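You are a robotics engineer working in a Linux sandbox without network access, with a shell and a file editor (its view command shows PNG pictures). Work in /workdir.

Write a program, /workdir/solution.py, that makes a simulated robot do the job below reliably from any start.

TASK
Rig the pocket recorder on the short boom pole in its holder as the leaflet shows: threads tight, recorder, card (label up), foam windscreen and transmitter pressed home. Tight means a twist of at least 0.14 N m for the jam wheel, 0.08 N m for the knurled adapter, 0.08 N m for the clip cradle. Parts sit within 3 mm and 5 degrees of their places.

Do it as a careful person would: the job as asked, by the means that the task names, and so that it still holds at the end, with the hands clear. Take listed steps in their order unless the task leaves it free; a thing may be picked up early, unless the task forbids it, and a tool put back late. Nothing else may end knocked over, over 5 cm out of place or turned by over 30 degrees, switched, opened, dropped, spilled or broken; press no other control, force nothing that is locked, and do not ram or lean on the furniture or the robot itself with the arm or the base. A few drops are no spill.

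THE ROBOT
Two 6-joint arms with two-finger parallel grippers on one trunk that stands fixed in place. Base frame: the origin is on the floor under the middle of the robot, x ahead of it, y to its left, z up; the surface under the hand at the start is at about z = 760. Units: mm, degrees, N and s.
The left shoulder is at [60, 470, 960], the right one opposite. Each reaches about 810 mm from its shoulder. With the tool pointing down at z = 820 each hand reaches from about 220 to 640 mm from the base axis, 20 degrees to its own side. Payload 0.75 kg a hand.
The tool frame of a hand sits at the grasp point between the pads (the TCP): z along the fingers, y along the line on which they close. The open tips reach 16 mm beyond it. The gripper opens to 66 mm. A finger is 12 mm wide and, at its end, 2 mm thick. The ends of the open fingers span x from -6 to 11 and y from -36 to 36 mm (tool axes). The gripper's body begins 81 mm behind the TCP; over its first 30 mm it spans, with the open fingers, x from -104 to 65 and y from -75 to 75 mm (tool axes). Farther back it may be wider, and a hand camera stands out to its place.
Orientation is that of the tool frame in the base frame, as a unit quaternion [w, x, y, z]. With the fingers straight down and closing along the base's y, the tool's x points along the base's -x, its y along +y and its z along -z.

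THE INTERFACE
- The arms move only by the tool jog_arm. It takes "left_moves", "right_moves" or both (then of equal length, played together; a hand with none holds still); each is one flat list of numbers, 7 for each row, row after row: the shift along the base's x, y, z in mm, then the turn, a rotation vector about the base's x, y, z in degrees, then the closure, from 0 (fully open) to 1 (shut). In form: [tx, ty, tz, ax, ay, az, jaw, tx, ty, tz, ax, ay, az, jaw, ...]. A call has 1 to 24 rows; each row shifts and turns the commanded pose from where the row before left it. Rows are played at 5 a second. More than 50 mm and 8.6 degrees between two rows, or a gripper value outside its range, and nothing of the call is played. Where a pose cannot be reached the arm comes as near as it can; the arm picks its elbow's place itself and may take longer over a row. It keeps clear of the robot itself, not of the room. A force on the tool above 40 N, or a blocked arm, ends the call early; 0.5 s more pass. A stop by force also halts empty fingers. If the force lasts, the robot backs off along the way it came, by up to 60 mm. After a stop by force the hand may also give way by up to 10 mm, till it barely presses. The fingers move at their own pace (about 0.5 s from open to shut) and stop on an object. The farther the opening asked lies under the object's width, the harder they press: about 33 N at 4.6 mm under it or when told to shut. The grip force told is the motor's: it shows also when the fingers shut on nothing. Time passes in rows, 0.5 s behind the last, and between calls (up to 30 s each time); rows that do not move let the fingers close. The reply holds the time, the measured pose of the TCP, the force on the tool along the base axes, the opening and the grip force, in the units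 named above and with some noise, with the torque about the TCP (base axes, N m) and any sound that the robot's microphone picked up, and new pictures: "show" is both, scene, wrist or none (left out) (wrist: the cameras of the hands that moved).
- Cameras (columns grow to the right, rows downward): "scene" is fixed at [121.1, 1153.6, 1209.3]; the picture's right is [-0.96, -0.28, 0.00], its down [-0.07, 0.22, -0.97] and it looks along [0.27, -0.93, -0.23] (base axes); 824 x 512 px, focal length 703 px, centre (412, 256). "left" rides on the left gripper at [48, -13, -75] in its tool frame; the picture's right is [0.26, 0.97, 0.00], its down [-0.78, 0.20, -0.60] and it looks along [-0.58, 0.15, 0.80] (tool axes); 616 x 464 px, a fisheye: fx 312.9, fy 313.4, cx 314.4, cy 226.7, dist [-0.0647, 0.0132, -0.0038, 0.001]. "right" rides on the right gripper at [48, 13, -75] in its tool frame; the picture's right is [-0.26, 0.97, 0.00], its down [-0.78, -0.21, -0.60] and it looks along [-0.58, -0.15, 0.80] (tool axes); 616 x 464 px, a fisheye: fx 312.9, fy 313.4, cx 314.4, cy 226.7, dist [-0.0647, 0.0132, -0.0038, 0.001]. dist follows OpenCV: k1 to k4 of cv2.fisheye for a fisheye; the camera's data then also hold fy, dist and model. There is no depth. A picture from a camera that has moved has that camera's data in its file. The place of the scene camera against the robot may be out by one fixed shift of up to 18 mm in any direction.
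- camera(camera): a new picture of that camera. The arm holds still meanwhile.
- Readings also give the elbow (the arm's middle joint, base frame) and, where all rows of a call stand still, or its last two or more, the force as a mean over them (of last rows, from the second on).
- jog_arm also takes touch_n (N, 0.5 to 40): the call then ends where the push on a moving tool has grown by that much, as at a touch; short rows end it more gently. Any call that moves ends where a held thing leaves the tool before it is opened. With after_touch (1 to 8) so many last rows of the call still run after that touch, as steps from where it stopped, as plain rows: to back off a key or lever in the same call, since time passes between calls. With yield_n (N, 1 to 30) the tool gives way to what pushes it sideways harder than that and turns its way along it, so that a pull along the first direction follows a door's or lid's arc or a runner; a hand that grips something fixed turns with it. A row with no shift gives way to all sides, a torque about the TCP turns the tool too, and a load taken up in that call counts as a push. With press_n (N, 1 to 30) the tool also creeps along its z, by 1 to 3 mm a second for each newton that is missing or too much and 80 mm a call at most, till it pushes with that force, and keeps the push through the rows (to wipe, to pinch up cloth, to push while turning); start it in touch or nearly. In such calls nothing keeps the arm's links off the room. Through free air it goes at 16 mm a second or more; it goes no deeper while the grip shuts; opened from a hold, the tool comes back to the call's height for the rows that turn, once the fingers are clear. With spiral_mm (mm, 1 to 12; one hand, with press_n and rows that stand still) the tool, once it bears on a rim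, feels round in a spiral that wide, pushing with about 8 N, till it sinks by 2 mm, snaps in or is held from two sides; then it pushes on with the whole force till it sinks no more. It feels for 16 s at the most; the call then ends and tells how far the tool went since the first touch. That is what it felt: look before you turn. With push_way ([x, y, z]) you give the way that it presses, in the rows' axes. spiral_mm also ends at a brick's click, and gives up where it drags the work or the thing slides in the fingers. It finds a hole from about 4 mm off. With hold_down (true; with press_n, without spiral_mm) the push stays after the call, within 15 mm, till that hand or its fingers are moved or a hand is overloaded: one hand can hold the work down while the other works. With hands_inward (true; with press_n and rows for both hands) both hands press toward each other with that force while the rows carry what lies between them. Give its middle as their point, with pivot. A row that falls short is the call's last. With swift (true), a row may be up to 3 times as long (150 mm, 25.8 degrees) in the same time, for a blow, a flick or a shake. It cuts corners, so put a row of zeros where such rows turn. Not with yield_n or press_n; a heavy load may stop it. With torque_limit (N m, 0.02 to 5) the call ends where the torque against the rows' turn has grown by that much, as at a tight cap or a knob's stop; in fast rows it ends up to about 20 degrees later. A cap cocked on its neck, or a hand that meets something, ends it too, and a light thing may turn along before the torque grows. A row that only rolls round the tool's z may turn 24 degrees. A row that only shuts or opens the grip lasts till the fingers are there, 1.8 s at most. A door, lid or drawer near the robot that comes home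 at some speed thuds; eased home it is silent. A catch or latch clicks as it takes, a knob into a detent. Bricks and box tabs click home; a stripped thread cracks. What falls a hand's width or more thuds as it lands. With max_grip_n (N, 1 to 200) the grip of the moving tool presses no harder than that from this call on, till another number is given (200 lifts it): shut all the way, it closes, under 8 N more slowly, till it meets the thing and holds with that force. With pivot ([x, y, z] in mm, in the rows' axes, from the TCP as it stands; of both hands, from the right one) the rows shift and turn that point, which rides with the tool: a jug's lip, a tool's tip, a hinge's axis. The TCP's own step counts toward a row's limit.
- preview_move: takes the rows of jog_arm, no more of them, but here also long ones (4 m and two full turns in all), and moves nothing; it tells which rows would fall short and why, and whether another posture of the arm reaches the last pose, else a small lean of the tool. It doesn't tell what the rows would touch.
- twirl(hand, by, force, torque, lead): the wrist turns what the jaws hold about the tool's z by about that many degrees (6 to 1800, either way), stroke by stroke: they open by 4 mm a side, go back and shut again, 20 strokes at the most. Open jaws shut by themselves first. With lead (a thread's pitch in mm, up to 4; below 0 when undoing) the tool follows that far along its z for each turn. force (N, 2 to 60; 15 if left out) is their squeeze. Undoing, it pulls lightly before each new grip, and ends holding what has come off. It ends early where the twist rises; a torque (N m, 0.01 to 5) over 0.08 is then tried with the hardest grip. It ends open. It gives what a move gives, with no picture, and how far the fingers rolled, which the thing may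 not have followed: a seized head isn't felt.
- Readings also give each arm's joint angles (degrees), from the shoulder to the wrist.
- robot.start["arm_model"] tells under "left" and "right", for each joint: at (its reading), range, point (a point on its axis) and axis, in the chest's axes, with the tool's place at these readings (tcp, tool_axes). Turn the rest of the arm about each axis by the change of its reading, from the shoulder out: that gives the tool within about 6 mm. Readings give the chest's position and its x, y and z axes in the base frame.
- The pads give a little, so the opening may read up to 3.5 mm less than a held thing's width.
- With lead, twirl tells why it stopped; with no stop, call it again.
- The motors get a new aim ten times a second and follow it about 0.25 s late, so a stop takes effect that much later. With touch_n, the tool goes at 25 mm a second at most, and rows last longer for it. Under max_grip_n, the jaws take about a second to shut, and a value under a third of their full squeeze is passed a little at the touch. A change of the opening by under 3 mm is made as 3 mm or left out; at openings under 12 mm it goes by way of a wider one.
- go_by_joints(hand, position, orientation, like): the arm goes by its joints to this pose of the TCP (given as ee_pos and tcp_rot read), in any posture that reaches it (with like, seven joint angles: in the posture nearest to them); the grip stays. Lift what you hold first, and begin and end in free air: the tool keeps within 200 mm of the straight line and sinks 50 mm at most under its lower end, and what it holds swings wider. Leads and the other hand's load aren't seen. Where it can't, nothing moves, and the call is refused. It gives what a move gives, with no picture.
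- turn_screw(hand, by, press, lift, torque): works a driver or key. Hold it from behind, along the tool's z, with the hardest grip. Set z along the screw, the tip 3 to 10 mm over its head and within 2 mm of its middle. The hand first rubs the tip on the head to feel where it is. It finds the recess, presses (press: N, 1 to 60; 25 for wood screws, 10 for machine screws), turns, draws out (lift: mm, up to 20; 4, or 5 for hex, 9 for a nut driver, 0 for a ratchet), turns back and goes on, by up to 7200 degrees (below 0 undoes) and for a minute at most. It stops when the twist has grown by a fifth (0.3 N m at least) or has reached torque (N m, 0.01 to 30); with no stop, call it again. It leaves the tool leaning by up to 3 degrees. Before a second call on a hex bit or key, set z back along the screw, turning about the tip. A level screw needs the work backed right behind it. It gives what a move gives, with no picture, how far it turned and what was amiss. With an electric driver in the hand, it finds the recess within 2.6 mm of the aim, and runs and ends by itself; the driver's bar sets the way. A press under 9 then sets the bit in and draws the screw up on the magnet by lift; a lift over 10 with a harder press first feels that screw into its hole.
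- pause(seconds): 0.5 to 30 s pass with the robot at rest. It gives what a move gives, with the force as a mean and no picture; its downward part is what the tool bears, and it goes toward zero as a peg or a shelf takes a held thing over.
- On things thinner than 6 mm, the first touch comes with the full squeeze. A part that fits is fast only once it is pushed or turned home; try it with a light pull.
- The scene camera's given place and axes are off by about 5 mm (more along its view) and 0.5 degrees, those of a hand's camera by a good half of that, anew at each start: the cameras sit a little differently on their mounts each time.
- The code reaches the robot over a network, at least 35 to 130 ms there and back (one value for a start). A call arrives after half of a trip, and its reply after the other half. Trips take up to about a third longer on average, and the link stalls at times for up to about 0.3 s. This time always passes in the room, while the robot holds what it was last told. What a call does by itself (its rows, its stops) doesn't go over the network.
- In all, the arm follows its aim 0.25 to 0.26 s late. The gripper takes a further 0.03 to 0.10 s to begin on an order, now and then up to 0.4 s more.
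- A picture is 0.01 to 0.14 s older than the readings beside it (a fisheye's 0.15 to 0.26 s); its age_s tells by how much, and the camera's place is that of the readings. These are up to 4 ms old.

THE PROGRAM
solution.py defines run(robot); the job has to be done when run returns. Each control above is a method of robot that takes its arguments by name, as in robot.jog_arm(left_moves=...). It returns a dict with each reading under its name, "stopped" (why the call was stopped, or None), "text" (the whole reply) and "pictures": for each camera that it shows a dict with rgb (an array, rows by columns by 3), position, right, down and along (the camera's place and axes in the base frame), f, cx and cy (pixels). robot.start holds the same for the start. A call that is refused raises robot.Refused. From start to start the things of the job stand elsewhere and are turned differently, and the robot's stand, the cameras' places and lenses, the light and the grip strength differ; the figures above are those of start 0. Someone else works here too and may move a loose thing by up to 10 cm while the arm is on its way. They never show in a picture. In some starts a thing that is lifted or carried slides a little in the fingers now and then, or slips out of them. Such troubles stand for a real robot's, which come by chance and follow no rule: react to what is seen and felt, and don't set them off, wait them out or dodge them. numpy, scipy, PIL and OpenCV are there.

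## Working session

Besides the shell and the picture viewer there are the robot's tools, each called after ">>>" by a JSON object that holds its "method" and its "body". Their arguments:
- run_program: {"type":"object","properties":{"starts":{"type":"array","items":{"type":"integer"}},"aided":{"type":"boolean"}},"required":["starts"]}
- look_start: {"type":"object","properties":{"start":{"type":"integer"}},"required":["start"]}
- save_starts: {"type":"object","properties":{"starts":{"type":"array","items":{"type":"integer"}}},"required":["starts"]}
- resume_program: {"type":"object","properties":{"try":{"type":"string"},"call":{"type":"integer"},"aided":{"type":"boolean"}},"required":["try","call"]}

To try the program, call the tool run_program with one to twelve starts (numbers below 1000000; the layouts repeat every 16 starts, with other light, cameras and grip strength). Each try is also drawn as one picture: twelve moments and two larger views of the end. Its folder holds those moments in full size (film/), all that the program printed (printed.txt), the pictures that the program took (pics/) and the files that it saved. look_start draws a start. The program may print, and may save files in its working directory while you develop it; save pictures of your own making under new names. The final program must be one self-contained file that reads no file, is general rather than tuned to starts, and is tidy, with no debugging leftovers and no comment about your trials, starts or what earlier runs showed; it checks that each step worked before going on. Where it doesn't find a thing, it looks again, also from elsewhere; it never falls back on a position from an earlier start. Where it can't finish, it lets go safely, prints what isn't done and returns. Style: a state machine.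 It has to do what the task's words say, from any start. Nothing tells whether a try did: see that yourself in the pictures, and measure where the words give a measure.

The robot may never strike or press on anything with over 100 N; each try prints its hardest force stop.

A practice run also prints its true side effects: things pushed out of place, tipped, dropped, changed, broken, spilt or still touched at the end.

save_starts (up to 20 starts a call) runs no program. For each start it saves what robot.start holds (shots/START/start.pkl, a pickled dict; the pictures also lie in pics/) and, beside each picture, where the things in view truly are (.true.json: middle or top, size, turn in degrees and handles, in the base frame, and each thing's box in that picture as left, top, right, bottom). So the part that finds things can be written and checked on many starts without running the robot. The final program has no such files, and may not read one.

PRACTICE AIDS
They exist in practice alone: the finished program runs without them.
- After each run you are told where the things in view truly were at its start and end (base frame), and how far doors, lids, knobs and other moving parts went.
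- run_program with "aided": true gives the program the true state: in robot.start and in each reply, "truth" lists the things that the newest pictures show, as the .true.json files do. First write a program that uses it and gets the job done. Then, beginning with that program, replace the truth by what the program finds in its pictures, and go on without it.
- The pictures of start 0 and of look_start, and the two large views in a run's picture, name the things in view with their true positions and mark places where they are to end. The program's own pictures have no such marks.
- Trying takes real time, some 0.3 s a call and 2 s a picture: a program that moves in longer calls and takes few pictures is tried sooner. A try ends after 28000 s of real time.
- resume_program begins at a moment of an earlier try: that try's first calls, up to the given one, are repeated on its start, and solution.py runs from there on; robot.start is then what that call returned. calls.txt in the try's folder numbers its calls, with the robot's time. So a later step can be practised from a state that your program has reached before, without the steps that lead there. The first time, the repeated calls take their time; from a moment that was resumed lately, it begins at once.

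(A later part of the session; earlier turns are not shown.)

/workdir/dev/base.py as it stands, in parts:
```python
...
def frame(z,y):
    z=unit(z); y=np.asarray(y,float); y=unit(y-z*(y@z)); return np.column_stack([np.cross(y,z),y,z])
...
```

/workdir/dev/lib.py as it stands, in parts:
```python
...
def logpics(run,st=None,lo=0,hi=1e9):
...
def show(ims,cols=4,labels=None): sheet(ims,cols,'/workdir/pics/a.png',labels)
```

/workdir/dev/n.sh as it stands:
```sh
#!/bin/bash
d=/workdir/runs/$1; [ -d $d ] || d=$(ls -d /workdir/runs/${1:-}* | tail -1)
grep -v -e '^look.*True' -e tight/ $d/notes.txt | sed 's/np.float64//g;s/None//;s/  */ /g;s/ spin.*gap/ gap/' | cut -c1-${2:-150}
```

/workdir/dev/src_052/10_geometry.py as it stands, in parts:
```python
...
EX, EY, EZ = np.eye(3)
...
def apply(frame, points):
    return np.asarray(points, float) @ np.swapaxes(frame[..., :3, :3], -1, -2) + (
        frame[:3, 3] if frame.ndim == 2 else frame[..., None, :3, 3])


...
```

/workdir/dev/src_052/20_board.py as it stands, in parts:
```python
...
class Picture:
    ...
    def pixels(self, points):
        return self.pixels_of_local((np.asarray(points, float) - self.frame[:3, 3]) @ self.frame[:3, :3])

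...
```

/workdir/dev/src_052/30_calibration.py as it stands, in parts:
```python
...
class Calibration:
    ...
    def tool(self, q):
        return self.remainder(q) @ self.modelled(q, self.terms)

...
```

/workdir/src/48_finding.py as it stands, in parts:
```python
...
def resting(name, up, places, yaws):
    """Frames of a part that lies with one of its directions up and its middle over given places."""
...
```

```bash
cd /workdir/dev; ./n.sh 053_start61 170 | awk '/CHECKPOINT 447/{f=1} f' | grep -e CHECKPOINT -e TROUBLE -e find -e plan -e refit -e pulled -e 'TRUE' -e ' stud' | head -30; echo; ./n.sh 053_start60 170 | awk '/start the adapter/{f=1} /tighten the adapter/{f=0} f' | head -50; cat /workdir/src/48_finding.py
```

```text
CHECKPOINT 447 start the adapter t=671
TROUBLE 610 start the adapter the adapter did not catch its thread 
 TRUE knurled adapter [330.0, -138.0, 783.0] 122.0 180
CHECKPOINT 627 start the adapter t=909
find adapter 240 (array([-32.6, 12.6, 24.3]), array([ 0., 0., -1.]), 0.56, 'TRUTH [0.6 0.3 0.5] tilt 178/180')
plan adapter right grip [ 0. -0.8 0.6] [0. 0.6 0.8] 18.0 relay (array([-16.9, -72.4, 9.1]), array([0., 1., 0.]))
refit adapter [ 0.2 1.3 -0.2 0.6 -0.4 -0.1] 0.73 1.0 TRUTH [ 0.5 -0.8 0.7] tilt 179/180
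find adapter 245 (array([-17.8, -74.2, 9.2]), array([ 0., 1., -0.]), 0.73, 'TRUTH [0.3 0. 0. ] tilt 90/90')
plan adapter right grip [-0. -0.6 -0.8] [-0. -0.8 0.6] 18.0 direct 
refit adapter [-0. -0.4 -1. -0.4 1.2 0. ] 0.75 1.0 TRUTH [ 0.6 -0.9 -0.3] tilt 90/90
pulled c 698 part [73.9 0.6 99.1] tilt 1.0 yaw 29.6 F [ 1.9 2.1 -10.8] gap 16.3
 TRUE knurled adapter [436.0, -150.0, 882.0] -108.0 0
CHECKPOINT 703 tighten the adapter t=1029
 TRUE knurled adapter [436.0, -150.0, 878.0] -53.0 0
CHECKPOINT 812 start the cradle t=1209
find cradle 241 (array([-72.1, 374.3, 2.4]), array([-0. , 0.3, 0.9]), 0.68, 'TRUTH [ 0.3 2.1 -0.2] tilt 20/21')
plan cradle left grip [ 0. -0.3 -0.9] [-0. 0.9 -0.3] 58.4 relay (array([-94.1, 184.6, 3.5]), array([0. , 0.4, 0.9]))
refit cradle [-0.2 0.5 1. 0. 0.1 -0.2] 0.85 0.86 TRUTH [0.2 2. 0.9] tilt 20/21
find cradle 242 (array([-94.2, 186.7, 2.9]), array([0. , 0.3, 0.9]), 0.73, 'TRUTH [0.3 0.4 0.2] tilt 20/21')
plan cradle right grip [ 0. 0. -1.] [-0. 1. 0.] 58.4 direct 
refit cradle [ 0.2 0.5 0.6 0.7 -0.1 -0.1] 0.86 0.92 TRUTH [0.3 0.6 0.9] tilt 21/21
pulled c 884 part [ 74.9 1.8 117.5] tilt 0.3 yaw 169.7 F [ 4.5 3.5 -10.2] gap 57.8
 TRUE clip cradle [439.0, -149.0, 907.0] 120.0 0
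CHECKPOINT 889 tighten the cradle t=1335
 TRUE knurled adapter [437.0, -150.0, 878.0] -54.0 0
 TRUE clip cradle [437.0, -147.0, 902.0] 178.0 0
CHECKPOINT 1011 set in the recorder t=1493
find recorder 244 (array([ 21.5, -385.3, -0.1]), array([0., 0., 1.]), 0.79, 'TRUTH [12.4 1.5 0. ] tilt 0/0')
plan recorder right grip [ 0. 0. -1.] [-0. -1. -0.] 52.0 direct 
refit recorder [-0.3 -0.3 0.5 -0.2 0.4 -0.2] 0.89 1.0 TRUTH [12.1 1.6 0.5] tilt 0/0

CHECKPOINT 230 start the adapter t=374
stud [74.8 -0.3 0. ] 0.63
find adapter 239 (array([-6.7, -9.9, 9.2]), array([-0., 1., -0.]), 0.72, 'TRUTH [ 0.1 -0.3 0.1] tilt 90/90')
plan adapter right grip [ 0. -1. 0.] [0. 0. 1.] 18.0 relay (array([ -30. , -372.4, 9.1]), array([0., 1., 0.]))
refit adapter [-0.2 -0. 0.7 0. -0.3 0. ] 0.02 1.0 TRUTH [ -2.1 -84.6 0.1] tilt 90/90
TROUBLE 246 start the adapter the adapter is no longer where it was 
 TRUE knurled adapter [400.0, -116.0, 780.0] -151.0 90
CHECKPOINT 251 start the adapter t=407
stud [75. 0.3 -0.1] 0.65
find adapter 241 
find adapter 241 
find adapter 7242 (array([-17.9, 95.8, 8.8]), array([ 0., 1., -0.]), 0.7, 'TRUTH [ 0.4 1.2 -0.3] tilt 90/90')
find adapter 239 (array([-18.2, 95.2, 9.1]), array([-0., 1., -0.]), 0.71, 'TRUTH [ 0.4 0.8 -0. ] tilt 90/90')
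plan adapter right grip [ 0. -1. 0.] [0. 0. 1.] 18.0 relay (array([ -0.9, -109.5, 9.1]), array([0., 1., 0.]))
refit adapter [-0.1 0.1 0.1 -0.7 1.1 0. ] 0.63 1.0 TRUTH [0.5 0.8 0.2] tilt 90/90
take adapter [-0.8 -0.8 -0.2 -0.1 0.2 -0. ] [ 1.2 -0.5 1.6]
inspect adapter [-0.4 0. -0.2 0.1 -0.4 0. ] 0.65 0.65 17.1 TRUTH [-0.5 0.7 0.5] tilt 89/90
inspect adapter [ 0. -0.1 0.1 -0.2 -0.1 0. ] 0.62 0.65 17.1 TRUTH [-0.4 -0.5 0.4] tilt 89/90
find adapter 239 (array([ -3.4, -111.3, 9.2]), array([-0., 1., -0.]), 0.7, 'TRUTH [0.2 0.3 0. ] tilt 90/90')
plan adapter right grip [-0. -0.6 -0.8] [-0. -0.8 0.6] 18.0 direct 
refit adapter [ 0.2 -0.2 -0.3 -0.8 -0.7 0.1] 0.74 1.0 TRUTH [ 0.2 0.6 -0. ] tilt 89/90
take adapter [ 1.1 0.6 0.5 -0.4 -0.1 0.3] [ 1.2 -1.6 1.5]
inspect adapter [-0.5 0.3 0.4 -0.1 -0.1 0. ] 0.6 0.63 16.4 TRUTH [ 0.5 -1.1 0.2] tilt 89/90
inspect adapter [ 0.3 0.2 -1.6 1.9 -0.1 -0. ] 0.83 0.66 16.4 TRUTH [ 0.4 0.3 -0.9] tilt 1/1
over c 329 part [ 74.9 0.4 105.2] tilt 0.4 yaw 90.1 F [ 1. -0.2 -1.2] gap 16.4
inspect adapter [ 0. 1.2 0. 0.1 -0.1 0. ] 0.83 0.63 16.4 TRUTH [-0.4 0.5 -1. ] tilt 0/1
plunged c 332 part [ 75.3 0.2 100.2] tilt 0.2 yaw 89.8 F [ 0.2 -0.9 1.9] gap 16.4
inspect adapter [ 0. 0. 0.3 0.6 -0.1 0. ] 0.79 0.63 16.4 TRUTH [-0.4 0.2 -0.8] tilt 0/0
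plunged c 335 part [75. -0.1 99.5] tilt 0.9 yaw 89.8 F [ 2.1 1.4 -4.8] gap 16.4
seated c 336 part [75.6 0.1 99.5] tilt 0.4 yaw 90.0 F [-1.4 -0.1 9.6] gap 16.4
seated c 337 part [75.6 0.1 99.5] tilt 0.4 yaw 90.1 F [-2.8 -0.8 5. ] gap 16.4
turned c 338 part [75. 0.4 99.2] tilt 0.2 yaw 30.3 F [-6.1 -5.9 3.8] gap 16.4
inspect adapter [-0.1 0.2 -0.1 1.6 -0.1 -0. ] 0.82 0.63 16.4 TRUTH [ 0.1 0.2 -0.2] tilt 1/0
pulled c 341 part [75.1 0.2 99.1] tilt 1.6 yaw 30.2 F [ 5. 2.4 -11.9] gap 16.4
 TRUE knurled adapter [488.0, -200.0, 882.0] 166.0 0
# ----------------------------------------------------------------------------------------------------------------------
# Finding the parts that lie about
# ----------------------------------------------------------------------------------------------------------------------
TABLE_LEVEL, TABLE_FRONT, CARD_STAND = -11.0, -160.0, 2.2
TAIL_DOWN = about(0, -20.5)[:, 2]
UPS = {"holder": [EZ], "wheel": [EZ], "adapter": [EY, EZ], "cradle": [TAIL_DOWN, EZ], "recorder": [EZ],
       "card": [EZ], "foam": [EY], "transmitter": [EY]}
# What else may point up after a fall.
FALLEN_UPS = {"wheel": [EY], "adapter": [], "recorder": [EY, -EZ, EX, -EX], "card": [EY], "foam": [EZ, EX],
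              "cradle": [EY, *unit([(0.0, -0.3, -0.96), (0.98, -0.21, 0.0), (-0.98, -0.21, 0.0)])],
              "transmitter": [-EZ, EX]}
# The least merit of a fit from close by that is taken for the real thing.
BELIEVED = {"wheel": 0.45, "adapter": 0.33, "cradle": 0.33, "recorder": 0.48, "card": 0.38, "foam": 0.4, "transmitter": 0.42}
CELL = 4.0
MAP = np.stack(np.meshgrid(np.arange(TABLE_FRONT, 240.0, CELL), np.arange(-540.0, 540.0, CELL), indexing="ij"), axis=-1)
EVERYWHERE, ON_BOARD = np.ones(MAP.shape[:2], bool), (np.abs(MAP) < BOARD_HALF).all(axis=2)
FRONTS = {"card": ((0.0, 1.05, 21.0), EY), "foam": ((0.0, 0.0, 0.0), -EZ), "transmitter": ((0.0, 8.1, 37.0), EY)}


def shows_front(name, picture, frame):
    """Whether white print, or the sharp near rim of the foam's mouth, shows on the expected side."""
    def colours(points):
        return picture.sample(picture.soft, picture.pixels(apply(frame, FRONTS[name][0] + points))) + 4.0

    if name == "foam":
        way = max((EX, -EX, EY, -EY), key=lambda way: way @ apply(inverse(frame), picture.frame[:3, 3]))
        rim = MOUTH * (way + np.linspace(-0.65, 0.65, 9)[:, None] * np.cross(way, EZ))
        levels = np.log(colours(rim + np.arange(-4.0, 5.0)[:, None, None] * way).sum(axis=-1))
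        note('front', np.median((levels[2:] - levels[:-2]).max(axis=0)))
        return np.median((levels[2:] - levels[:-2]).max(axis=0)) > 0.45
    red, green, blue = colours(corners(np.arange(-7, 8), (0,), np.arange(-7, 7))).T
    white = blue > 0.55 * green if name == "card" else red / blue > np.median(red / blue) + 0.15
    note('front', white.mean())
    return white.mean() > (0.1 if name == "card" else 0.06)


def plug_contrast(picture, frame):
    """How much the place of the transmitter's plug differs from what lies to both sides of it."""
    side = unit(np.cross(apply(inverse(frame), picture.frame[:3, 3]), EZ))
    lines = corners((0,), (0,), np.arange(3, 11)) + np.array([-4.0, -0.7, 0.0, 0.7, 4.0])[:, None, None] * side
    level = np.sqrt(picture.sample(picture.soft, picture.pixels(apply(frame, lines))))
    return np.median(np.minimum(norm(level[1:4] - level[0]), norm(level[1:4] - level[4])).max(axis=0))


def flipped(name, frame, axis):
    """A part's frame after half a turn of its body about one of its own axes."""
    return swung(frame, apply(frame, SHAPES[name][0].points.min(axis=0) + np.ptp(SHAPES[name][0].points, axis=0) / 2),
                 180.0 * frame[:3, :3] @ axis)


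def right_way_round(name, pictures, frame, covers):
    """The ends of the transmitter are told apart by the plug, those of a lying card by its clipped corner, and the
    faces of the recorder by its keys."""
    if name == "transmitter":
        frames = [frame, flipped(name, frame, EY if abs(frame[2, 1]) > 0.7 else EX)]
        note('plug', [[round(float(plug_contrast(picture, other)), 1) for picture in pictures] for other in frames])
        return max(frames, key=lambda other: sum(min(plug_contrast(picture, other), 2.0) for picture in pictures))
    if name not in ("card", "recorder") or frame[2, 2] > 0.9:
        return frame
    frames = [flipped(name, frame, axis) for axis in (0 * EX, EX, EY, EZ)]
    if name == "card":
        not_yellow = Evidence(pictures, lambda colour: 100.0 - colour @ np.float32([1.0, -0.5, -0.5]), covers)
        note('corner', not_yellow.at(apply(np.array(frames), [CLIPPED_CORNER]))[:, 0])
        return frames[not_yellow.at(apply(np.array(frames), [CLIPPED_CORNER])).argmax()]
    fits = [Fit(pictures, SHAPES[name], other, loose(0.5, 1.0), (3, 2, 2), covers) for other in frames]
    return max(fits, key=lambda fit: (fit.quality - 0.35) * fit.count).frame


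def solid_points(name):
    return np.vstack([piece.points for piece in SHAPES[name] if piece.facing is None])


def middle_of(name):
    points = solid_points(name)
    return (points.min(axis=0) + points.max(axis=0)) / 2


def resting(name, up, places, yaws):
    """Frames of a part that lies with one of its directions up and its middle over given places."""
    axis = np.cross(up, EZ)
    rotation = turn((unit(axis) if norm(axis) > 1e-6 else EX) * math.degrees(math.acos(np.clip(up[2], -1.0, 1.0))))
    middle = rotation @ middle_of(name)
    lying = pose((-middle[0], -middle[1], -(solid_points(name) @ rotation[2]).min()), rotation)
    places = np.asarray(places, float)
    level = np.where((np.abs(places) < BOARD_HALF + 5).all(axis=-1), 0.0, TABLE_LEVEL)
    if name == "card" and up[2] > 0.9:
        level = level + CARD_STAND
    return pose(np.concatenate([places, level[..., None]], axis=-1), about(2, yaws)) @ lying


def nearest_up(name, frames):
    """Of the directions that can point up when a part is at rest, the one that most nearly does."""
    ups = np.array(FALLEN_UPS[name] + UPS[name] * (name != "card"))
    ups = np.vstack([ups, -ups])
    return ups[(frames[..., 2, :3] @ ups.T).argmax(axis=-1)]


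def squared_up(name, frame):
    """A fitted frame put right: a standing card is in its stand, the wheel's faces are alike, and a round part that
    lies on its side has its y up."""
    if name == "card" and frame[2, 2] > 0.9 and frame[2, 3] < 12.0:
        return shifted(frame, (CARD_STAND - frame[2, 3]) * EZ)
    if name == "wheel" and frame[2, 2] < -0.1:
        frame = flipped(name, frame, EX)
    if name not in ("wheel", "adapter") or abs(frame[2, 2]) > 0.7:
        return frame
    side = unit(np.cross(EZ, frame[:3, 2]))
    return pose(frame[:3, 3], np.column_stack([side, np.cross(frame[:3, 2], side), frame[:3, 2]]))


def inner_points(name, count=70):
    """Points spread through the pieces that have a part's main colour."""
    points = solid_points(name)
    cloud = np.random.default_rng(0).uniform(points.min(axis=0), points.max(axis=0), (60 * count, 3))
    inside = [(cloud @ piece.planes[:, :3].T + piece.planes[:, 3] < 0).all(axis=1)
              for piece in SHAPES[name] if piece.facing is None and piece.tint in (None, SHAPES[name][0].tint)]
    return cloud[np.any(inside, axis=0)][:count]


def outer_points(name):
    """Points just inside the surface of those pieces, far from each other."""
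    cloud = inner_points(name, 1500)
    chosen, away = [], norm(cloud - cloud.mean(axis=0))
    for _ in range(50):
        chosen.append(cloud[away.argmax()])
        away = np.minimum(away, norm(cloud - chosen[-1]))
    return np.array(chosen)


class Evidence:
    """How much the pictures agree that there is something of a given colour at a point."""

    def __init__(self, pictures, likeness, covers):
        self.pictures, self.layers = pictures, []
        for picture in pictures:
            known = picture.hidden.copy()
            for pieces, frame in covers:
                known |= paint(picture, pieces, frame, 3)
            self.layers.append(np.dstack([likeness(picture.soft), 1.0 - known]).astype(np.float32))

    def weighed(self, points):
        total, weights = np.zeros(points.shape[:-1]), np.zeros(points.shape[:-1])
        for picture, layer in zip(self.pictures, self.layers):
            pixels = picture.pixels(points)
            share, free = np.moveaxis(picture.sample(layer, pixels), -1, 0)
            sight = picture.frame[:3, 3] - points
            weight = free * picture.shows(pixels) * np.maximum(unit(sight)[..., 2] - 0.25, 0.0) * (250.0 / norm(sight)) ** 2
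            total, weights = total + share * weight, weights + weight
        return total, weights

    def at(self, points):
        total, weights = self.weighed(points)
        return total / (weights + 0.05)

    def level(self, height):
        return self.at(np.dstack([MAP, np.full(MAP.shape[:2], height)])).astype(np.float32)


def main_colour(name):
    tint = SHAPES[name][0].tint
    if tint == "pale":
        return lambda colour: np.maximum(tint_share(colour, tint) - 0.3, 0.0) / 0.7
    if tint == "dark":
        return lambda colour: tint_share(colour, tint) * ~(is_green(colour) | is_wood(colour))
    return lambda colour: tint_share(colour, tint)


def blackness(colour):
    return 1.0 - step_up(colour.max(axis=-1), 62.0, 100.0)


def best_views(pictures, point, count):
    """The pictures that show a point largest."""
    shown = [picture for picture in pictures if picture.shows(picture.pixels([point]))[0]]
    return sorted(shown, key=lambda picture: norm(picture.frame[:3, 3] - point))[:count]


def lying_spread(frame, shift=5.0, yaw=10.0, tilt=1.5):
    return loose_in_world(frame, (shift, shift, 0.5 + tilt / 3.0), (tilt, tilt, yaw))


def blobs(lying, evidence, region, count):
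    """The places where the map shows blobs like that of some points, best first; those on the board count more."""
    size = np.sqrt(np.prod(np.ptp(lying[:, :2], axis=0) + 4.0)) / CELL
    chart = evidence.level(lying[:, 2].mean())
    chart = cv2.GaussianBlur(chart, (0, 0), 0.25 * size) - 0.7 * cv2.GaussianBlur(chart, (0, 0), 0.9 * size)
    chart[(chart < np.maximum(cv2.dilate(chart, np.ones((5, 5), np.uint8)), 0.08)) | ~region] = 0.0
    for _ in range(count):
        cell = np.unravel_index((chart * (1.0 + ON_BOARD)).argmax(), chart.shape)
        if chart[cell] == 0.0:
            return
        chart[norm(MAP - MAP[cell]) < 0.8 * size * CELL + 8.0] = 0.0
        yield MAP[cell]


def lying_guesses(name, up, evidence, place, level):
    """The frames in which a part at rest near a place would best fill what shows of its colour."""
    inner = inner_points(name)
    steps = np.linspace(-1.0, 1.0, 5) * (2.0 + 0.15 * np.ptp(inner, axis=0).max())
    yaws = np.arange(0.0, 360.0, 15.0)
    frames = shifted(resting(name, up, (place + corners(steps, steps, (0,))[:, :2])[None], yaws[:, None]), level * EZ)
    scores = evidence.at(apply(frames.reshape(-1, 4, 4), inner)).mean(axis=1).reshape(frames.shape[:2])
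    tops, guesses = scores.max(axis=1), []
    while len(guesses) < 4 and tops.max() > max(0.25, 0.8 * scores.max()):
        index = tops.argmax()
        tops[np.abs(wrap(yaws - yaws[index])) < 50.0] = 0.0
        guesses.append(frames[index, scores[index].argmax()])
    return guesses


def leaning_guesses(name, evidence, place, level):
    """The same for a part in any attitude: many random frames climb to their best fill."""
    def scored(middles, turns):
        cloud = middles[:, None] + (points - middle_of(name)) @ np.swapaxes(turns, 1, 2)
        floor = np.where((np.abs(cloud[..., :2]) < BOARD_HALF).all(axis=2), 0.0, TABLE_LEVEL)
        return evidence.at(cloud).mean(axis=1) - 0.01 * np.maximum(floor - cloud[..., 2], 0.0).max(axis=1)

    random, points = np.random.default_rng(0), outer_points(name)
    size = np.ptp(points, axis=0).max()
    turns = Rotation.from_quat(random.normal(size=(6000, 4))).as_matrix()
    middles = np.c_[place + random.normal(0.0, 0.12 * size, (6000, 2)), level + random.uniform(-5.0, 15.0 + 0.5 * size, 6000)]
    best = np.argsort(-scored(middles, turns))[:48]
    middles, turns = middles[best], turns[best]
    for reach in (1.0, 0.8, 0.6, 0.5, 0.4, 0.3, 0.2):
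        steps = reach * random.normal(size=(48, 40, 6)) * (np.arange(40) > 0)[:, None]
        middles = (middles[:, None] + 0.05 * size * steps[..., :3]).reshape(-1, 3)
        turns = Rotation.from_rotvec(0.2 * steps[..., 3:].reshape(-1, 3)).as_matrix() @ np.repeat(turns, 40, axis=0)
        scores = scored(middles, turns)
        best = 40 * np.arange(48) + scores.reshape(48, 40).argmax(axis=1)
        middles, turns, scores = middles[best], turns[best], scores[best]
    guesses = []
    for index in np.argsort(-scores):
        frame = pose(middles[index] - turns[index] @ middle_of(name), turns[index])
        if scores[index] > 0.3 and all(norm(step_to(other, frame)[3:]) > 15.0 for other in guesses):
            guesses.append(frame)
    return guesses[:16]


def search(name, pictures, covers, evidence, region, fallen=False, level=0.0):
    """The best fit of a part to the blobs of its colour in a region of the map, on a level over the board.
    A part that has `fallen` may lie on any side, and may lean on something."""
    def fitted(guess, tilt):
        fit = Fit(best_views(pictures, apply(guess, middle_of(name)), 4), SHAPES[name], guess,
                  lying_spread(guess, 6.0, 15.0, tilt), (14, 10, 7, 5, 3, 2, 2), covers)
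        total, weights = evidence.weighed(apply(fit.frame, inner))
        filled = (total.mean() + 0.01) / (weights.mean() + 0.06)
        fit.merit, fit.tilt = fit.quality * min(1.0, 1.5 * filled, 2.5 * fit.seen) - 0.04 * (tilt > 1.5), tilt
        return fit

    def sure():
        return any(fit.merit > BELIEVED[name] + 0.2 for fit in fits)

    inner, fits = inner_points(name), []
    for up in UPS[name] + FALLEN_UPS[name] * fallen:
        for place in blobs(apply(resting(name, up, (0.0, 0.0), 0.0), inner) + level * EZ, evidence, region, 3):
            fits += [fitted(guess, 1.5) for guess in lying_guesses(name, up, evidence, place, level)]
            if sure():
                break
    if fallen and not sure():
        lying = apply(resting(name, EY if name == "card" else UPS[name][0], (0.0, 0.0), 0.0), inner)
        for place in blobs(lying + (level + 8.0) * EZ, evidence, region, 2):
            fits += [fitted(guess, 12.0) for guess in leaning_guesses(name, evidence, place, level)]
    for fit in sorted(fits, key=lambda fit: -fit.merit)[:2]:
        if not sure():
            shifts = 0.1 * np.ptp(inner, axis=0).max() * np.vstack([0 * EX, fit.frame[:3, :3].T, -fit.frame[:3, :3].T])
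            fits += [fitted(shifted(fit.frame, shift), 12.0 if fallen else 1.5) for shift in shifts]
            fits += [fitted(flipped(name, fit.frame, axis), fit.tilt) for axis in (np.eye(3) if fallen else [fit.frame[2, :3]])]
    return max((fit for fit in fits if apply(fit.frame, middle_of(name))[0] > TABLE_FRONT),
               key=lambda fit: fit.merit, default=None)


def find_holder(pictures):
    """The holder lies along the board: match its footprint, then fit the stud."""
    chart = Evidence(pictures, main_colour("holder"), ()).level(8.0)
    plate = SHAPES["holder"][0]
    size = (np.ptp(plate.points, axis=0)[:2] / CELL).round().astype(int) | 1
    sums = [cv2.boxFilter(chart, -1, (int(size[1] + rim), int(size[0] + rim)), normalize=False) for rim in (0, 8)]
    score = (2.5 * sums[0] - 1.5 * sums[1]) * ON_BOARD
    guess = pose(np.r_[MAP[np.unravel_index(score.argmax(), score.shape)] - plate.centre[:2], 0.0])
    return Fit(pictures, SHAPES["holder"], guess, loose((6, 6, 0.3), (0.2, 0.2, 1.0)), (14, 10, 7, 5, 3, 2))


def find_blocks(pictures, covers):
    """Boxes round the wooden blocks that stand on the board."""
    chart = Evidence(pictures, lambda c: 1.0 * (c[..., 0] > c[..., 1]) * (c[..., 1] > 1.12 * c[..., 2]), covers).level(8.0)
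    solid = (chart > 0.6) & (np.abs(MAP) < BOARD_HALF - 14).all(axis=2)
    count, labels = cv2.connectedComponents(solid.astype(np.uint8))
    spots = [MAP[labels == label] for label in range(1, count)]
    return boxes_at(np.eye(4), [np.c_[np.r_[cells.min(axis=0) - 2, 0], np.r_[cells.max(axis=0) + 2, 16]]
                                for cells in spots if len(cells) > 5])
```

```bash
cd /workdir; cat src/60_bench.py; grep -n -A12 '"adapter"' src/40_shapes.py | head -60
```

```text
# ----------------------------------------------------------------------------------------------------------------------
# Moving about over the board, and looking at it
# ----------------------------------------------------------------------------------------------------------------------
SIGHT = unit([-0.25, 0.0, 0.97])


def tool_turns(azimuth, lean, spin):
    """Tool orientations that point down, leaned toward an azimuth; without spin the camera is on the near side."""
    return about(2, azimuth) @ about(1, 180.0 - np.asarray(lean, float)) @ about(2, spin)


def spaced(waypoints, kinematics, step):
    """Postures along straight joint moves, no more than `step` mm apart at the tool."""
    path = []
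    for first, second in zip(waypoints, waypoints[1:]):
        probe = kinematics.forward(first + np.linspace(0, 1, 9)[:, None] * (second - first))
        moves = small_steps(probe[:-1], probe[1:])
        length = 8 * max(norm(moves[:, :3]).max(), 5.6 * norm(moves[:, 3:]).max(), 0.45 * np.abs(second - first).max())
        count = int(length / step) + 1
        path += list(first + np.arange(1, count + 1)[:, None] / count * (second - first))


class Bench:
    """The board with what is known to lie on it, and the two hands. One hand works while the other is parked."""

    def __init__(self, robot):
        self.board = find_board(robot.start)
        self.hands = {side: Hand(robot, side, self.board) for side in ("right", "left")}
        self.parts, self.upset, self.searches = {}, set(), dict.fromkeys(WIDTHS, 0)
        self.fixtures = boxes_at(np.eye(4), [((-150, 150), (-450, 450), (0, 40)), ((20, 150), (-80, 420), (0, 105))])
        self.random = np.random.default_rng(0)
        self.out, self.fur_side = {"right", "left"}, BOARD_HALF[0] - 3.0

    def boxes(self, *without):
        boxes = surroundings(self.board) + fur_box(self.fur_side) + self.fixtures
        for name, frame in self.parts.items():
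            if name not in without:
                boxes = boxes + boxes_at(frame, BOUNDS[name])
        return boxes

    def balls(self, hand, jaw=None):
        balls = hand_balls(max(hand.gap, jaw or 0.0))
        return np.vstack([balls, load_balls(hand.load, hand.seat)]) if hand.load else balls

    def route(self, hand, goal, jaw=None):
        """Waypoints to a posture: straight if there is room, else the shortest detour overhead that is found."""
        calibration, balls, boxes = hand.calibration, self.balls(hand, jaw), FLOORS + self.boxes()
        ends = calibration.modelled(np.array([hand.q, goal]), calibration.terms)
        tight = room_for(ends, balls, boxes)

        def spare(waypoints):
            frames = calibration.modelled(spaced(waypoints, hand.kinematics, 12.0), calibration.terms)
            away = norm(frames[:, None, :3, 3] - ends[:, :3, 3])
            return (room_for(frames, balls, boxes) - np.minimum(28.0, (0.8 * tight - 1.0 + 0.2 * away).min(axis=1))).min()

        def lifted(index, height):
            shift = height * np.r_[self.random.normal((-0.3, 0.0), 0.35), 1.0]
            q = calibration.joints(shifted(ends[index], shift))
            return np.clip(q, *(hand.kinematics.limits + (5.0, -5.0)).T)

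        options = [[hand.q, goal]]
        for height in np.repeat((25.0, 50.0, 80.0, 120.0, 170.0, 140.0, 200.0, 240.0), 4):
            first, second = lifted(0, height), lifted(1, height)
            options += [[hand.q, first, goal], [hand.q, second, goal], [hand.q, first, second, goal]]
        best = (-1e3, None)
        for waypoints in options:
            if len(waypoints) > 2 and (np.ptp(np.array(waypoints)[:, 3::2], axis=0)
                                       > np.abs(goal - hand.q)[3::2] + 90.0).any():
                continue
            if len(waypoints) == 2 or hand.kinematics.slack(np.array(waypoints[1:-1])).min() > -5.0:
                best = max(best, (spare(waypoints), waypoints), key=lambda option: option[0])
                if best[0] >= 0.0:
                    break
        if best[0] < -8.0:
            raise Trouble("no free way")
        return best[1]

    def travel(self, hand, goal, jaw=None):
        """Go to a posture through free air, with the other hand out of the way."""
        for side in self.out - {hand.side}:
            self.park(self.hands[side])
        self.out = {hand.side}
        self.go(hand, goal, jaw)

    def go(self, hand, goal, jaw=None):
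        path = spaced(self.route(hand, goal, jaw), hand.kinematics, 40.0)
        before = np.vstack([hand.q, path])[-2]
        if not hand.follow(np.vstack([path[:-1], before + np.array([[0.6], [0.9], [1.0]]) * (goal - before)]), jaw):
            raise Trouble("the %s arm was stopped: %s" % (hand.side, hand.stopped))

    def park(self, hand):
        outward = 1.0 if hand.side == "left" else -1.0
        self.go(hand, hand.kinematics.backward(pose((330.0, 560.0 * outward, 1030.0), tool_turns(0.0, 0.0, 0.0))))

    def viewpoint(self, hand, target, distance, elevation=60.0, unlike=(), toward=None, without=()):
        """A posture that shows a point between the fingers, seen from about that elevation or along `toward`."""
        count = 1500
        turns = tool_turns(self.random.uniform(-180, 180, count), 85.0 * np.sqrt(self.random.uniform(0, 1, count)),
                           self.random.uniform(-180, 180, count))
        sights = turns @ SIGHT
        eyes = target - distance * sights
        frames = pose(eyes - turns @ hand.calibration.mount[:3, 3], turns)
        q = hand.calibration.joints(frames)
        if toward is None:
            cost = np.abs(np.degrees(np.arcsin(-sights[:, 2])) - elevation)
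        else:
            cost = np.degrees(np.arccos(np.clip(sights @ unit(toward), -1.0, 1.0)))
        cost = cost + 0.08 * np.abs(q - hand.q).max(axis=1) + 0.04 * np.abs(q[:, 3::2]).max(axis=1)
        for eye in unlike:
            cost += 1.3 * np.maximum(0.0, 40.0 - np.degrees(np.arccos(np.clip(sights @ unit(target - eye), -1.0, 1.0))))
        good = np.flatnonzero((hand.kinematics.slack(q) > 4.0) & (q[:, 4] > 20.0))
        good = good[room_for(frames[good], self.balls(hand), FLOORS + self.boxes()) > 22.0]
        if not len(good):
            return None, 1e3
        lines = target - sights[good, None] * np.linspace(15.0, distance, 20)[:, None]
        cost[good] += 60.0 * (clearance(lines, 0.0, self.boxes(*without)) < 2.0)
        best = good[np.argmin(cost[good])]
        return q[best], cost[best]

    def view(self, target, distance, hand=None, cells=0, **wishes):
        """A picture of a point, by the given hand or else by the one that is better placed."""
        for _ in range(3):
            choices = []
            for other in [hand] if hand else self.hands.values():
                q, cost = self.viewpoint(other, np.asarray(target, float), distance, **wishes)
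                choices.append((cost + 15.0 * (other.side not in self.out), other, q))
            _, chosen, q = min(choices, key=lambda choice: choice[0])
            if q is None:
                distance *= 1.2
                continue
            try:
                self.travel(chosen, q)
                return chosen.look(cells)
            except Lost:
                raise
            except Trouble as trouble:
                print("on the way to a view: %s" % trouble)
        raise Trouble("no place to look from")

    def anchor(self, hand):
        """Tie an arm to the board with a picture of the board's corner on its side."""
        end = 1.0 if hand.side == "left" else -1.0
        for x, y, distance in ((-60, 340, 270), (-90, 360, 240), (0, 330, 300), (-100, 300, 270), (40, 360, 250)):
            picture = self.view((x, y * end, 0.0), distance, hand, cells=4, elevation=80.0)
            if picture.located:
                hand.find_fingers(picture)
                return picture
        raise Trouble("the board's grid was not recognised")

    def survey(self):
        """Pictures of the whole board from both hands."""
        pictures = []
        for side, end in (("left", 1.0), ("right", -1.0)):
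            hand = self.hands[side]
            if not hand.calibration.sightings:
                pictures.append(self.anchor(hand))
            middle = np.clip(-self.board[1], -100.0, 100.0)
            for x, share in ((30, 0.0), (-50, 0.25), (0, 0.5), (-50, 0.75), (10, 1.0)):
                y = 370.0 * end + share * (middle - 370.0 * end)
                pictures.append(self.view((x, y, 0.0), 260.0, hand, elevation=68.0,
                                          unlike=[picture.frame[:3, 3] for picture in pictures[-1:]]))
                if pictures[-1].located and len(hand.calibration.seats) < 4:
                    hand.find_fingers(pictures[-1])
        return [picture for picture in pictures if picture.located]

    def covers(self, *without):
        return [(SHAPES[name], frame) for name, frame in self.parts.items() if name not in without]

    def take_stock(self):
        """Find the holder, the parts and the wooden blocks."""
        pictures = self.survey()
        self.board = np.mean([hand.calibration.terms[:3] for hand in self.hands.values()], axis=0)
        holder = find_holder(pictures)
        note('holder', holder.frame[:3, 3], round(holder.quality, 2), len(pictures))
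        if holder.quality < 0.2:
            raise Trouble("the pole's holder was not found")
        self.parts = {"holder": holder.frame, "stud": flat(*holder.frame[:2, 3], 0.0, 0.0)}
        for name in ("wheel", "transmitter", "cradle", "recorder", "foam", "adapter", "card"):
            fit = search(name, pictures, self.covers(), Evidence(pictures, main_colour(name), self.covers()), EVERYWHERE)
            note('stock', name, fit and (fit.frame[:3, 3], round(fit.merit, 2)))
            if fit and fit.merit > 0.3:
                self.parts[name] = fit.frame
        self.fixtures = find_blocks(pictures, self.covers())

    def views(self, target, distance, count=2, earlier=(), **wishes):
        """Pictures of a point from different sides."""
        pictures = list(earlier)
        for _ in range(count):
            pictures.append(self.view(target, distance, unlike=[picture.frame[:3, 3] for picture in pictures], **wishes))
        return pictures

    def refit(self, name, pictures, shift=3.0, yaw=6.0):
        """Correct the place of a part from new pictures. False if it is not there."""
        guess = self.parts[name]
        fit = Fit(pictures, SHAPES[name], guess, lying_spread(guess, shift, yaw), (14, 10, 7, 5, 3, 2, 2), self.covers(name))
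        note('refit', name, step_to(guess, fit.frame), round(fit.quality, 2), round(fit.seen, 2), off_truth(self, name, fit.frame))
        if fit.quality < 0.35 or fit.seen < 0.25:
            return False
        self.parts[name] = squared_up(name, fit.frame)
        return True

    def spot_part(self, name, pictures, region, least):
        """Search pictures for a part, and take note of its place if it is there. One that fell may lie on the holder."""
        fallen, covers = name in self.upset, self.covers(name)
        pole = [(SHAPES["holder"][1:], self.parts["holder"])] * (name in ("cradle", "recorder", "foam"))
        on_holder = (blackness if name == "cradle" else main_colour(name), pole + self.covers(name, "holder"))
        best = None
        for likeness, masks in [(main_colour(name), covers)] + [on_holder] * fallen:
            if best is None or best.merit < BELIEVED[name] + 0.15:
                fit = search(name, pictures, covers, Evidence(pictures, likeness, masks), region, fallen)
                note('find', name, region.sum(), fit and (fit.frame[:3, 3], fit.frame[2, :3], round(float(fit.merit), 2), off_truth(self, name, fit.frame)))
                if fit and fit.merit > (best.merit if best else least):
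                    best = fit
        if best:
            self.parts[name] = squared_up(name, best.frame)
        return best is not None

    def spot_on_rig(self, name):
        """A part that fell over the rig may have come to rest on top of it."""
        rig = [other for other, frame in self.parts.items() if other == "stud" or frame[2, 3] > STUD_SHOULDER - 10.0]
        top = max(apply(self.parts[other], solid_points(other))[:, 2].max() for other in rig)
        spot = np.r_[self.parts["stud"][:2, 3], top - 4.0]
        pictures = self.views(spot + 10.0 * EZ, 200.0, 3, elevation=45.0, without=rig)
        alike = [cover for cover in self.covers() if cover[0][0].tint == SHAPES[name][0].tint]
        fit = search(name, pictures, self.covers(), Evidence(pictures, main_colour(name), alike), norm(MAP - spot[:2]) < 80.0,
                     True, spot[2])
        note('on rig', name, fit and (fit.frame[:3, 3], fit.frame[2, :3], round(float(fit.merit), 2), off_truth(self, name, fit.frame)))
        if fit and fit.merit > BELIEVED[name] and apply(fit.frame, middle_of(name))[2] > STUD_SHOULDER:
            self.parts[name] = squared_up(name, right_way_round(name, pictures, fit.frame, self.covers()))
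        return name in self.parts

    def find(self, name):
        """Look for a loose part: where it was last, round that place, on the rig, and all over the board."""
        unsearched, least = EVERYWHERE.copy(), max(0.28, BELIEVED[name] - 0.06 * self.searches[name])
        near_rig = name not in self.parts or norm(self.parts[name][:2, 3] - self.parts["stud"][:2, 3]) < 120.0
        for attempt in range(5):
            if name in self.parts:
                spot = apply(self.parts[name], middle_of(name))
                pictures = self.views(spot, 210.0 if name == "recorder" else 175.0, 2 + (name in self.upset), without=(name,))
                if spot[2] > STUD_SHOULDER and self.refit(name, pictures):
                    return
                away = norm(MAP - spot[:2])
                if self.spot_part(name, pictures, away < 35.0, least):
                    self.parts[name] = right_way_round(name, pictures, self.parts[name], self.covers(name))
                    points = apply(self.parts[name], solid_points(name))
                    if clearance(points, 0.0, fur_box(self.fur_side)) < 25.0:
                        self.fur_side = points[:, 0].max() + 25.0
                    return self.find_front(name)
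                if attempt > 0 and name in self.upset:
                    unsearched &= away > 20.0
                self.upset.update([name] * (attempt > 0))
                pictures = self.views(spot * (1, 1, 0), 290.0, 3, pictures, elevation=70.0, without=(name,))
                if self.spot_part(name, pictures, unsearched & (away < 200.0), 0.8 * least):
                    continue
                del self.parts[name]
            if near_rig and name in self.upset and self.spot_on_rig(name):
                continue
            near_rig = False
            self.upset.add(name)
            self.spot_part(name, self.survey(), unsearched, 0.7 * least)
        self.searches[name] += 1
        raise Trouble("the %s was not found" % name)

    def find_front(self, name):
        """The outlines do not tell where the foam's mouth and the labels are: look for them on both sides.
        If only one side can be seen well, and is blank, the other is the front."""
        if name not in FRONTS or (name == "card" and self.parts[name][2, 2] < 0.9) or (
                name == "transmitter" and name not in self.upset):
            return
        spot, facing = FRONTS[name]
        sides, eyes, blank = [self.parts[name], flipped(name, self.parts[name], np.cross(facing, EX))], [[], []], [0.0, 0.0]
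        for side in (0, 1, 0, 1):
            frame = sides[side]
            middle, outward = apply(frame, spot), frame[:3, :3] @ facing
            if outward[2] < -0.7:
                continue
            picture = self.view(middle, 150.0, toward=-outward - 0.8 * EZ, without=(name,), unlike=eyes[side])
            eyes[side].append(picture.frame[:3, 3])
            fit = Fit([picture], SHAPES[name][:1], frame, lying_spread(frame, 1.5, 3.0), covers=self.covers(name))
            squarely = unit(picture.frame[:3, 3] - middle) @ outward
            note('squarely', round(squarely, 2))
            if squarely > 0.3 and shows_front(name, picture, fit.frame):
                self.parts[name] = frame
                return
            blank[side] = max(blank[side], squarely)
        if min(blank) > min(0.5, max(blank) - 0.15):
            raise Trouble("the front of the %s was not seen" % name)
        self.parts[name] = sides[np.argmin(blank)]
96:    "adapter": [Piece(lathe((8.5, 0), (9.1, 0.6), (9.1, ADAPTER_BODY - 0.6), (8.5, ADAPTER_BODY)), "brass"),
97-                Piece(lathe((3.0, ADAPTER_BODY), (3.0, ADAPTER_HEIGHT)), "steel"),
98-                Piece(ring(4.8, (0, 0, 0)), "dark", -EZ), Piece(ring(8.9, (0, 0, ADAPTER_BODY)), "brass", EZ)],
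99-    # Origin in the mouth of the threaded boss, y toward the nose.
100-    "cradle": [Piece(mirrored(slab([(29.2, -49.6), (29.2, -16), (16.5, 42), (15.2, 44.3), (12.3, 45.5)],
101-                                   CRADLE_FLOOR - 3.5, CRADLE_FLOOR)), "dark"),
102-               Piece(corners((27.2, 29.2), (-49.6, -16), (CRADLE_FLOOR - 3.5, 38.5)), "dark"),
103-               Piece(corners((-27.2, -29.2), (-49.6, -16), (CRADLE_FLOOR - 3.5, 38.5)), "dark"),
104-               Piece(corners((-29.2, 29.2), (-49.6, -47.4), (CRADLE_FLOOR - 3.5, CRADLE_FLOOR + 4)), "dark"),
105-               Piece(lathe((10, 0), (10, CRADLE_FLOOR - 3)), "dark")],
106-    # Origin in the middle of the underside, y toward the microphones.
107-    "recorder": [Piece(rounded((-26, 26), (-55.1, 55.1), (0, 30.2), 3.9), "pale"),
108-                 Piece(corners((-19.5, 19.5), (55, 59.5), (4, 26)), "dark"),
--
125:WIDTHS = {"wheel": 47.0, "adapter": 18.0, "cradle": 58.4, "recorder": 52.0, "card": 2.1, "foam": 58.0,
126-          "transmitter": 20.0}
127-FINGER = [np.array([(-0.8, 0, 14.8), (8.8, 0, 14.8), (-0.8, 1.8, 14.8), (8.8, 1.8, 14.8), (-27.2, 7.5, -57.6),
128-                    (21, 5, -37), (19.2, 25, -37), (-27.2, 26, -57.6)]),
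129-          np.vstack([ring(8.3, (19.6, y, -49.8), axis=1, count=12) for y in (5.7, 26.5)]),
130-          corners((-27, 24), (6, 30), (-56, -81))]
131-
132-
133-def held_pieces(name, squash, sight):
134-    """Seen from the hand, foam is squashed, flat faces glare and the adapter's far rim gives no edge end-on."""
135-    if name in ("card", "transmitter"):
136-        return [Piece(SHAPES[name][0].points, "glaring " + SHAPES[name][0].tint)] + SHAPES[name][1:]
137-    if name == "foam":
--
139:    if name == "adapter" and abs(sight[2]) > 0.75:
140-        return [Piece(SHAPES[name][0].points, None)] + SHAPES[name][1:]
141-    return SHAPES[name]
142-
143-
144-def finger_pieces(gap):
145-    return [Piece((points + (0, gap / 2, 0)) * (1, side, 1), "dark") for points in FINGER for side in (-1, 1)]
```

```bash
cd /workdir/dev; cat > t35.py <<'EOF'
from lib import *
L=logpics(53,61,216,282)
for P in L: print(P.e['call'],P.e['load'],P.frame[:3,3].round(),list(P.e.keys()) if P is L[0] else '')
F=resting('adapter',EY,(-30,-83),0)
ims=[]
for P in L[-9:]:
    c=P.pixels([[-30,-83,9]])[0] if P.e['load'] is None else P.pixels(apply(P.tool@P.e['seat'],[[0,0,10]]))[0]
    z=3.0; size=400; o=c-size/2/z
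    M=np.array([[1/z,0,o[0]],[0,1/z,o[1]]]); ims.append(cv2.warpAffine(P.rgb,M,(size,size),flags=cv2.INTER_CUBIC|cv2.WARP_INVERSE_MAP))
show(ims,5,[str(P.e['call']) for P in L[-9:]])
EOF
python t35.py
```

```text
219 None [ -5.  75. 185.] ['side', 'rgb', 'lens', 'frame', 'tool', 'located', 'gap', 'gain', 'q', 'load', 'seat', 'call', 'time', 'truth']
222 None [-35. -41. 175.] 
225 None [-119.   13.  162.] 
228 None [-25. -91. 161.] 
231 None [-45.  46. 143.] 
238 adapter [-44.  46. 128.] 
242 adapter [ -27. -134.  118.] 
251 None [ -21. -168.  159.] 
254 None [ -7.   2. 163.] 
257 None [   7. -210.   62.] 
265 adapter [ -10. -176.   65.] 
268 adapter [ 63. -11. 219.] 
278 adapter [ 56. -11. 211.] 
281 adapter [ 58.  -8. 205.] 
```

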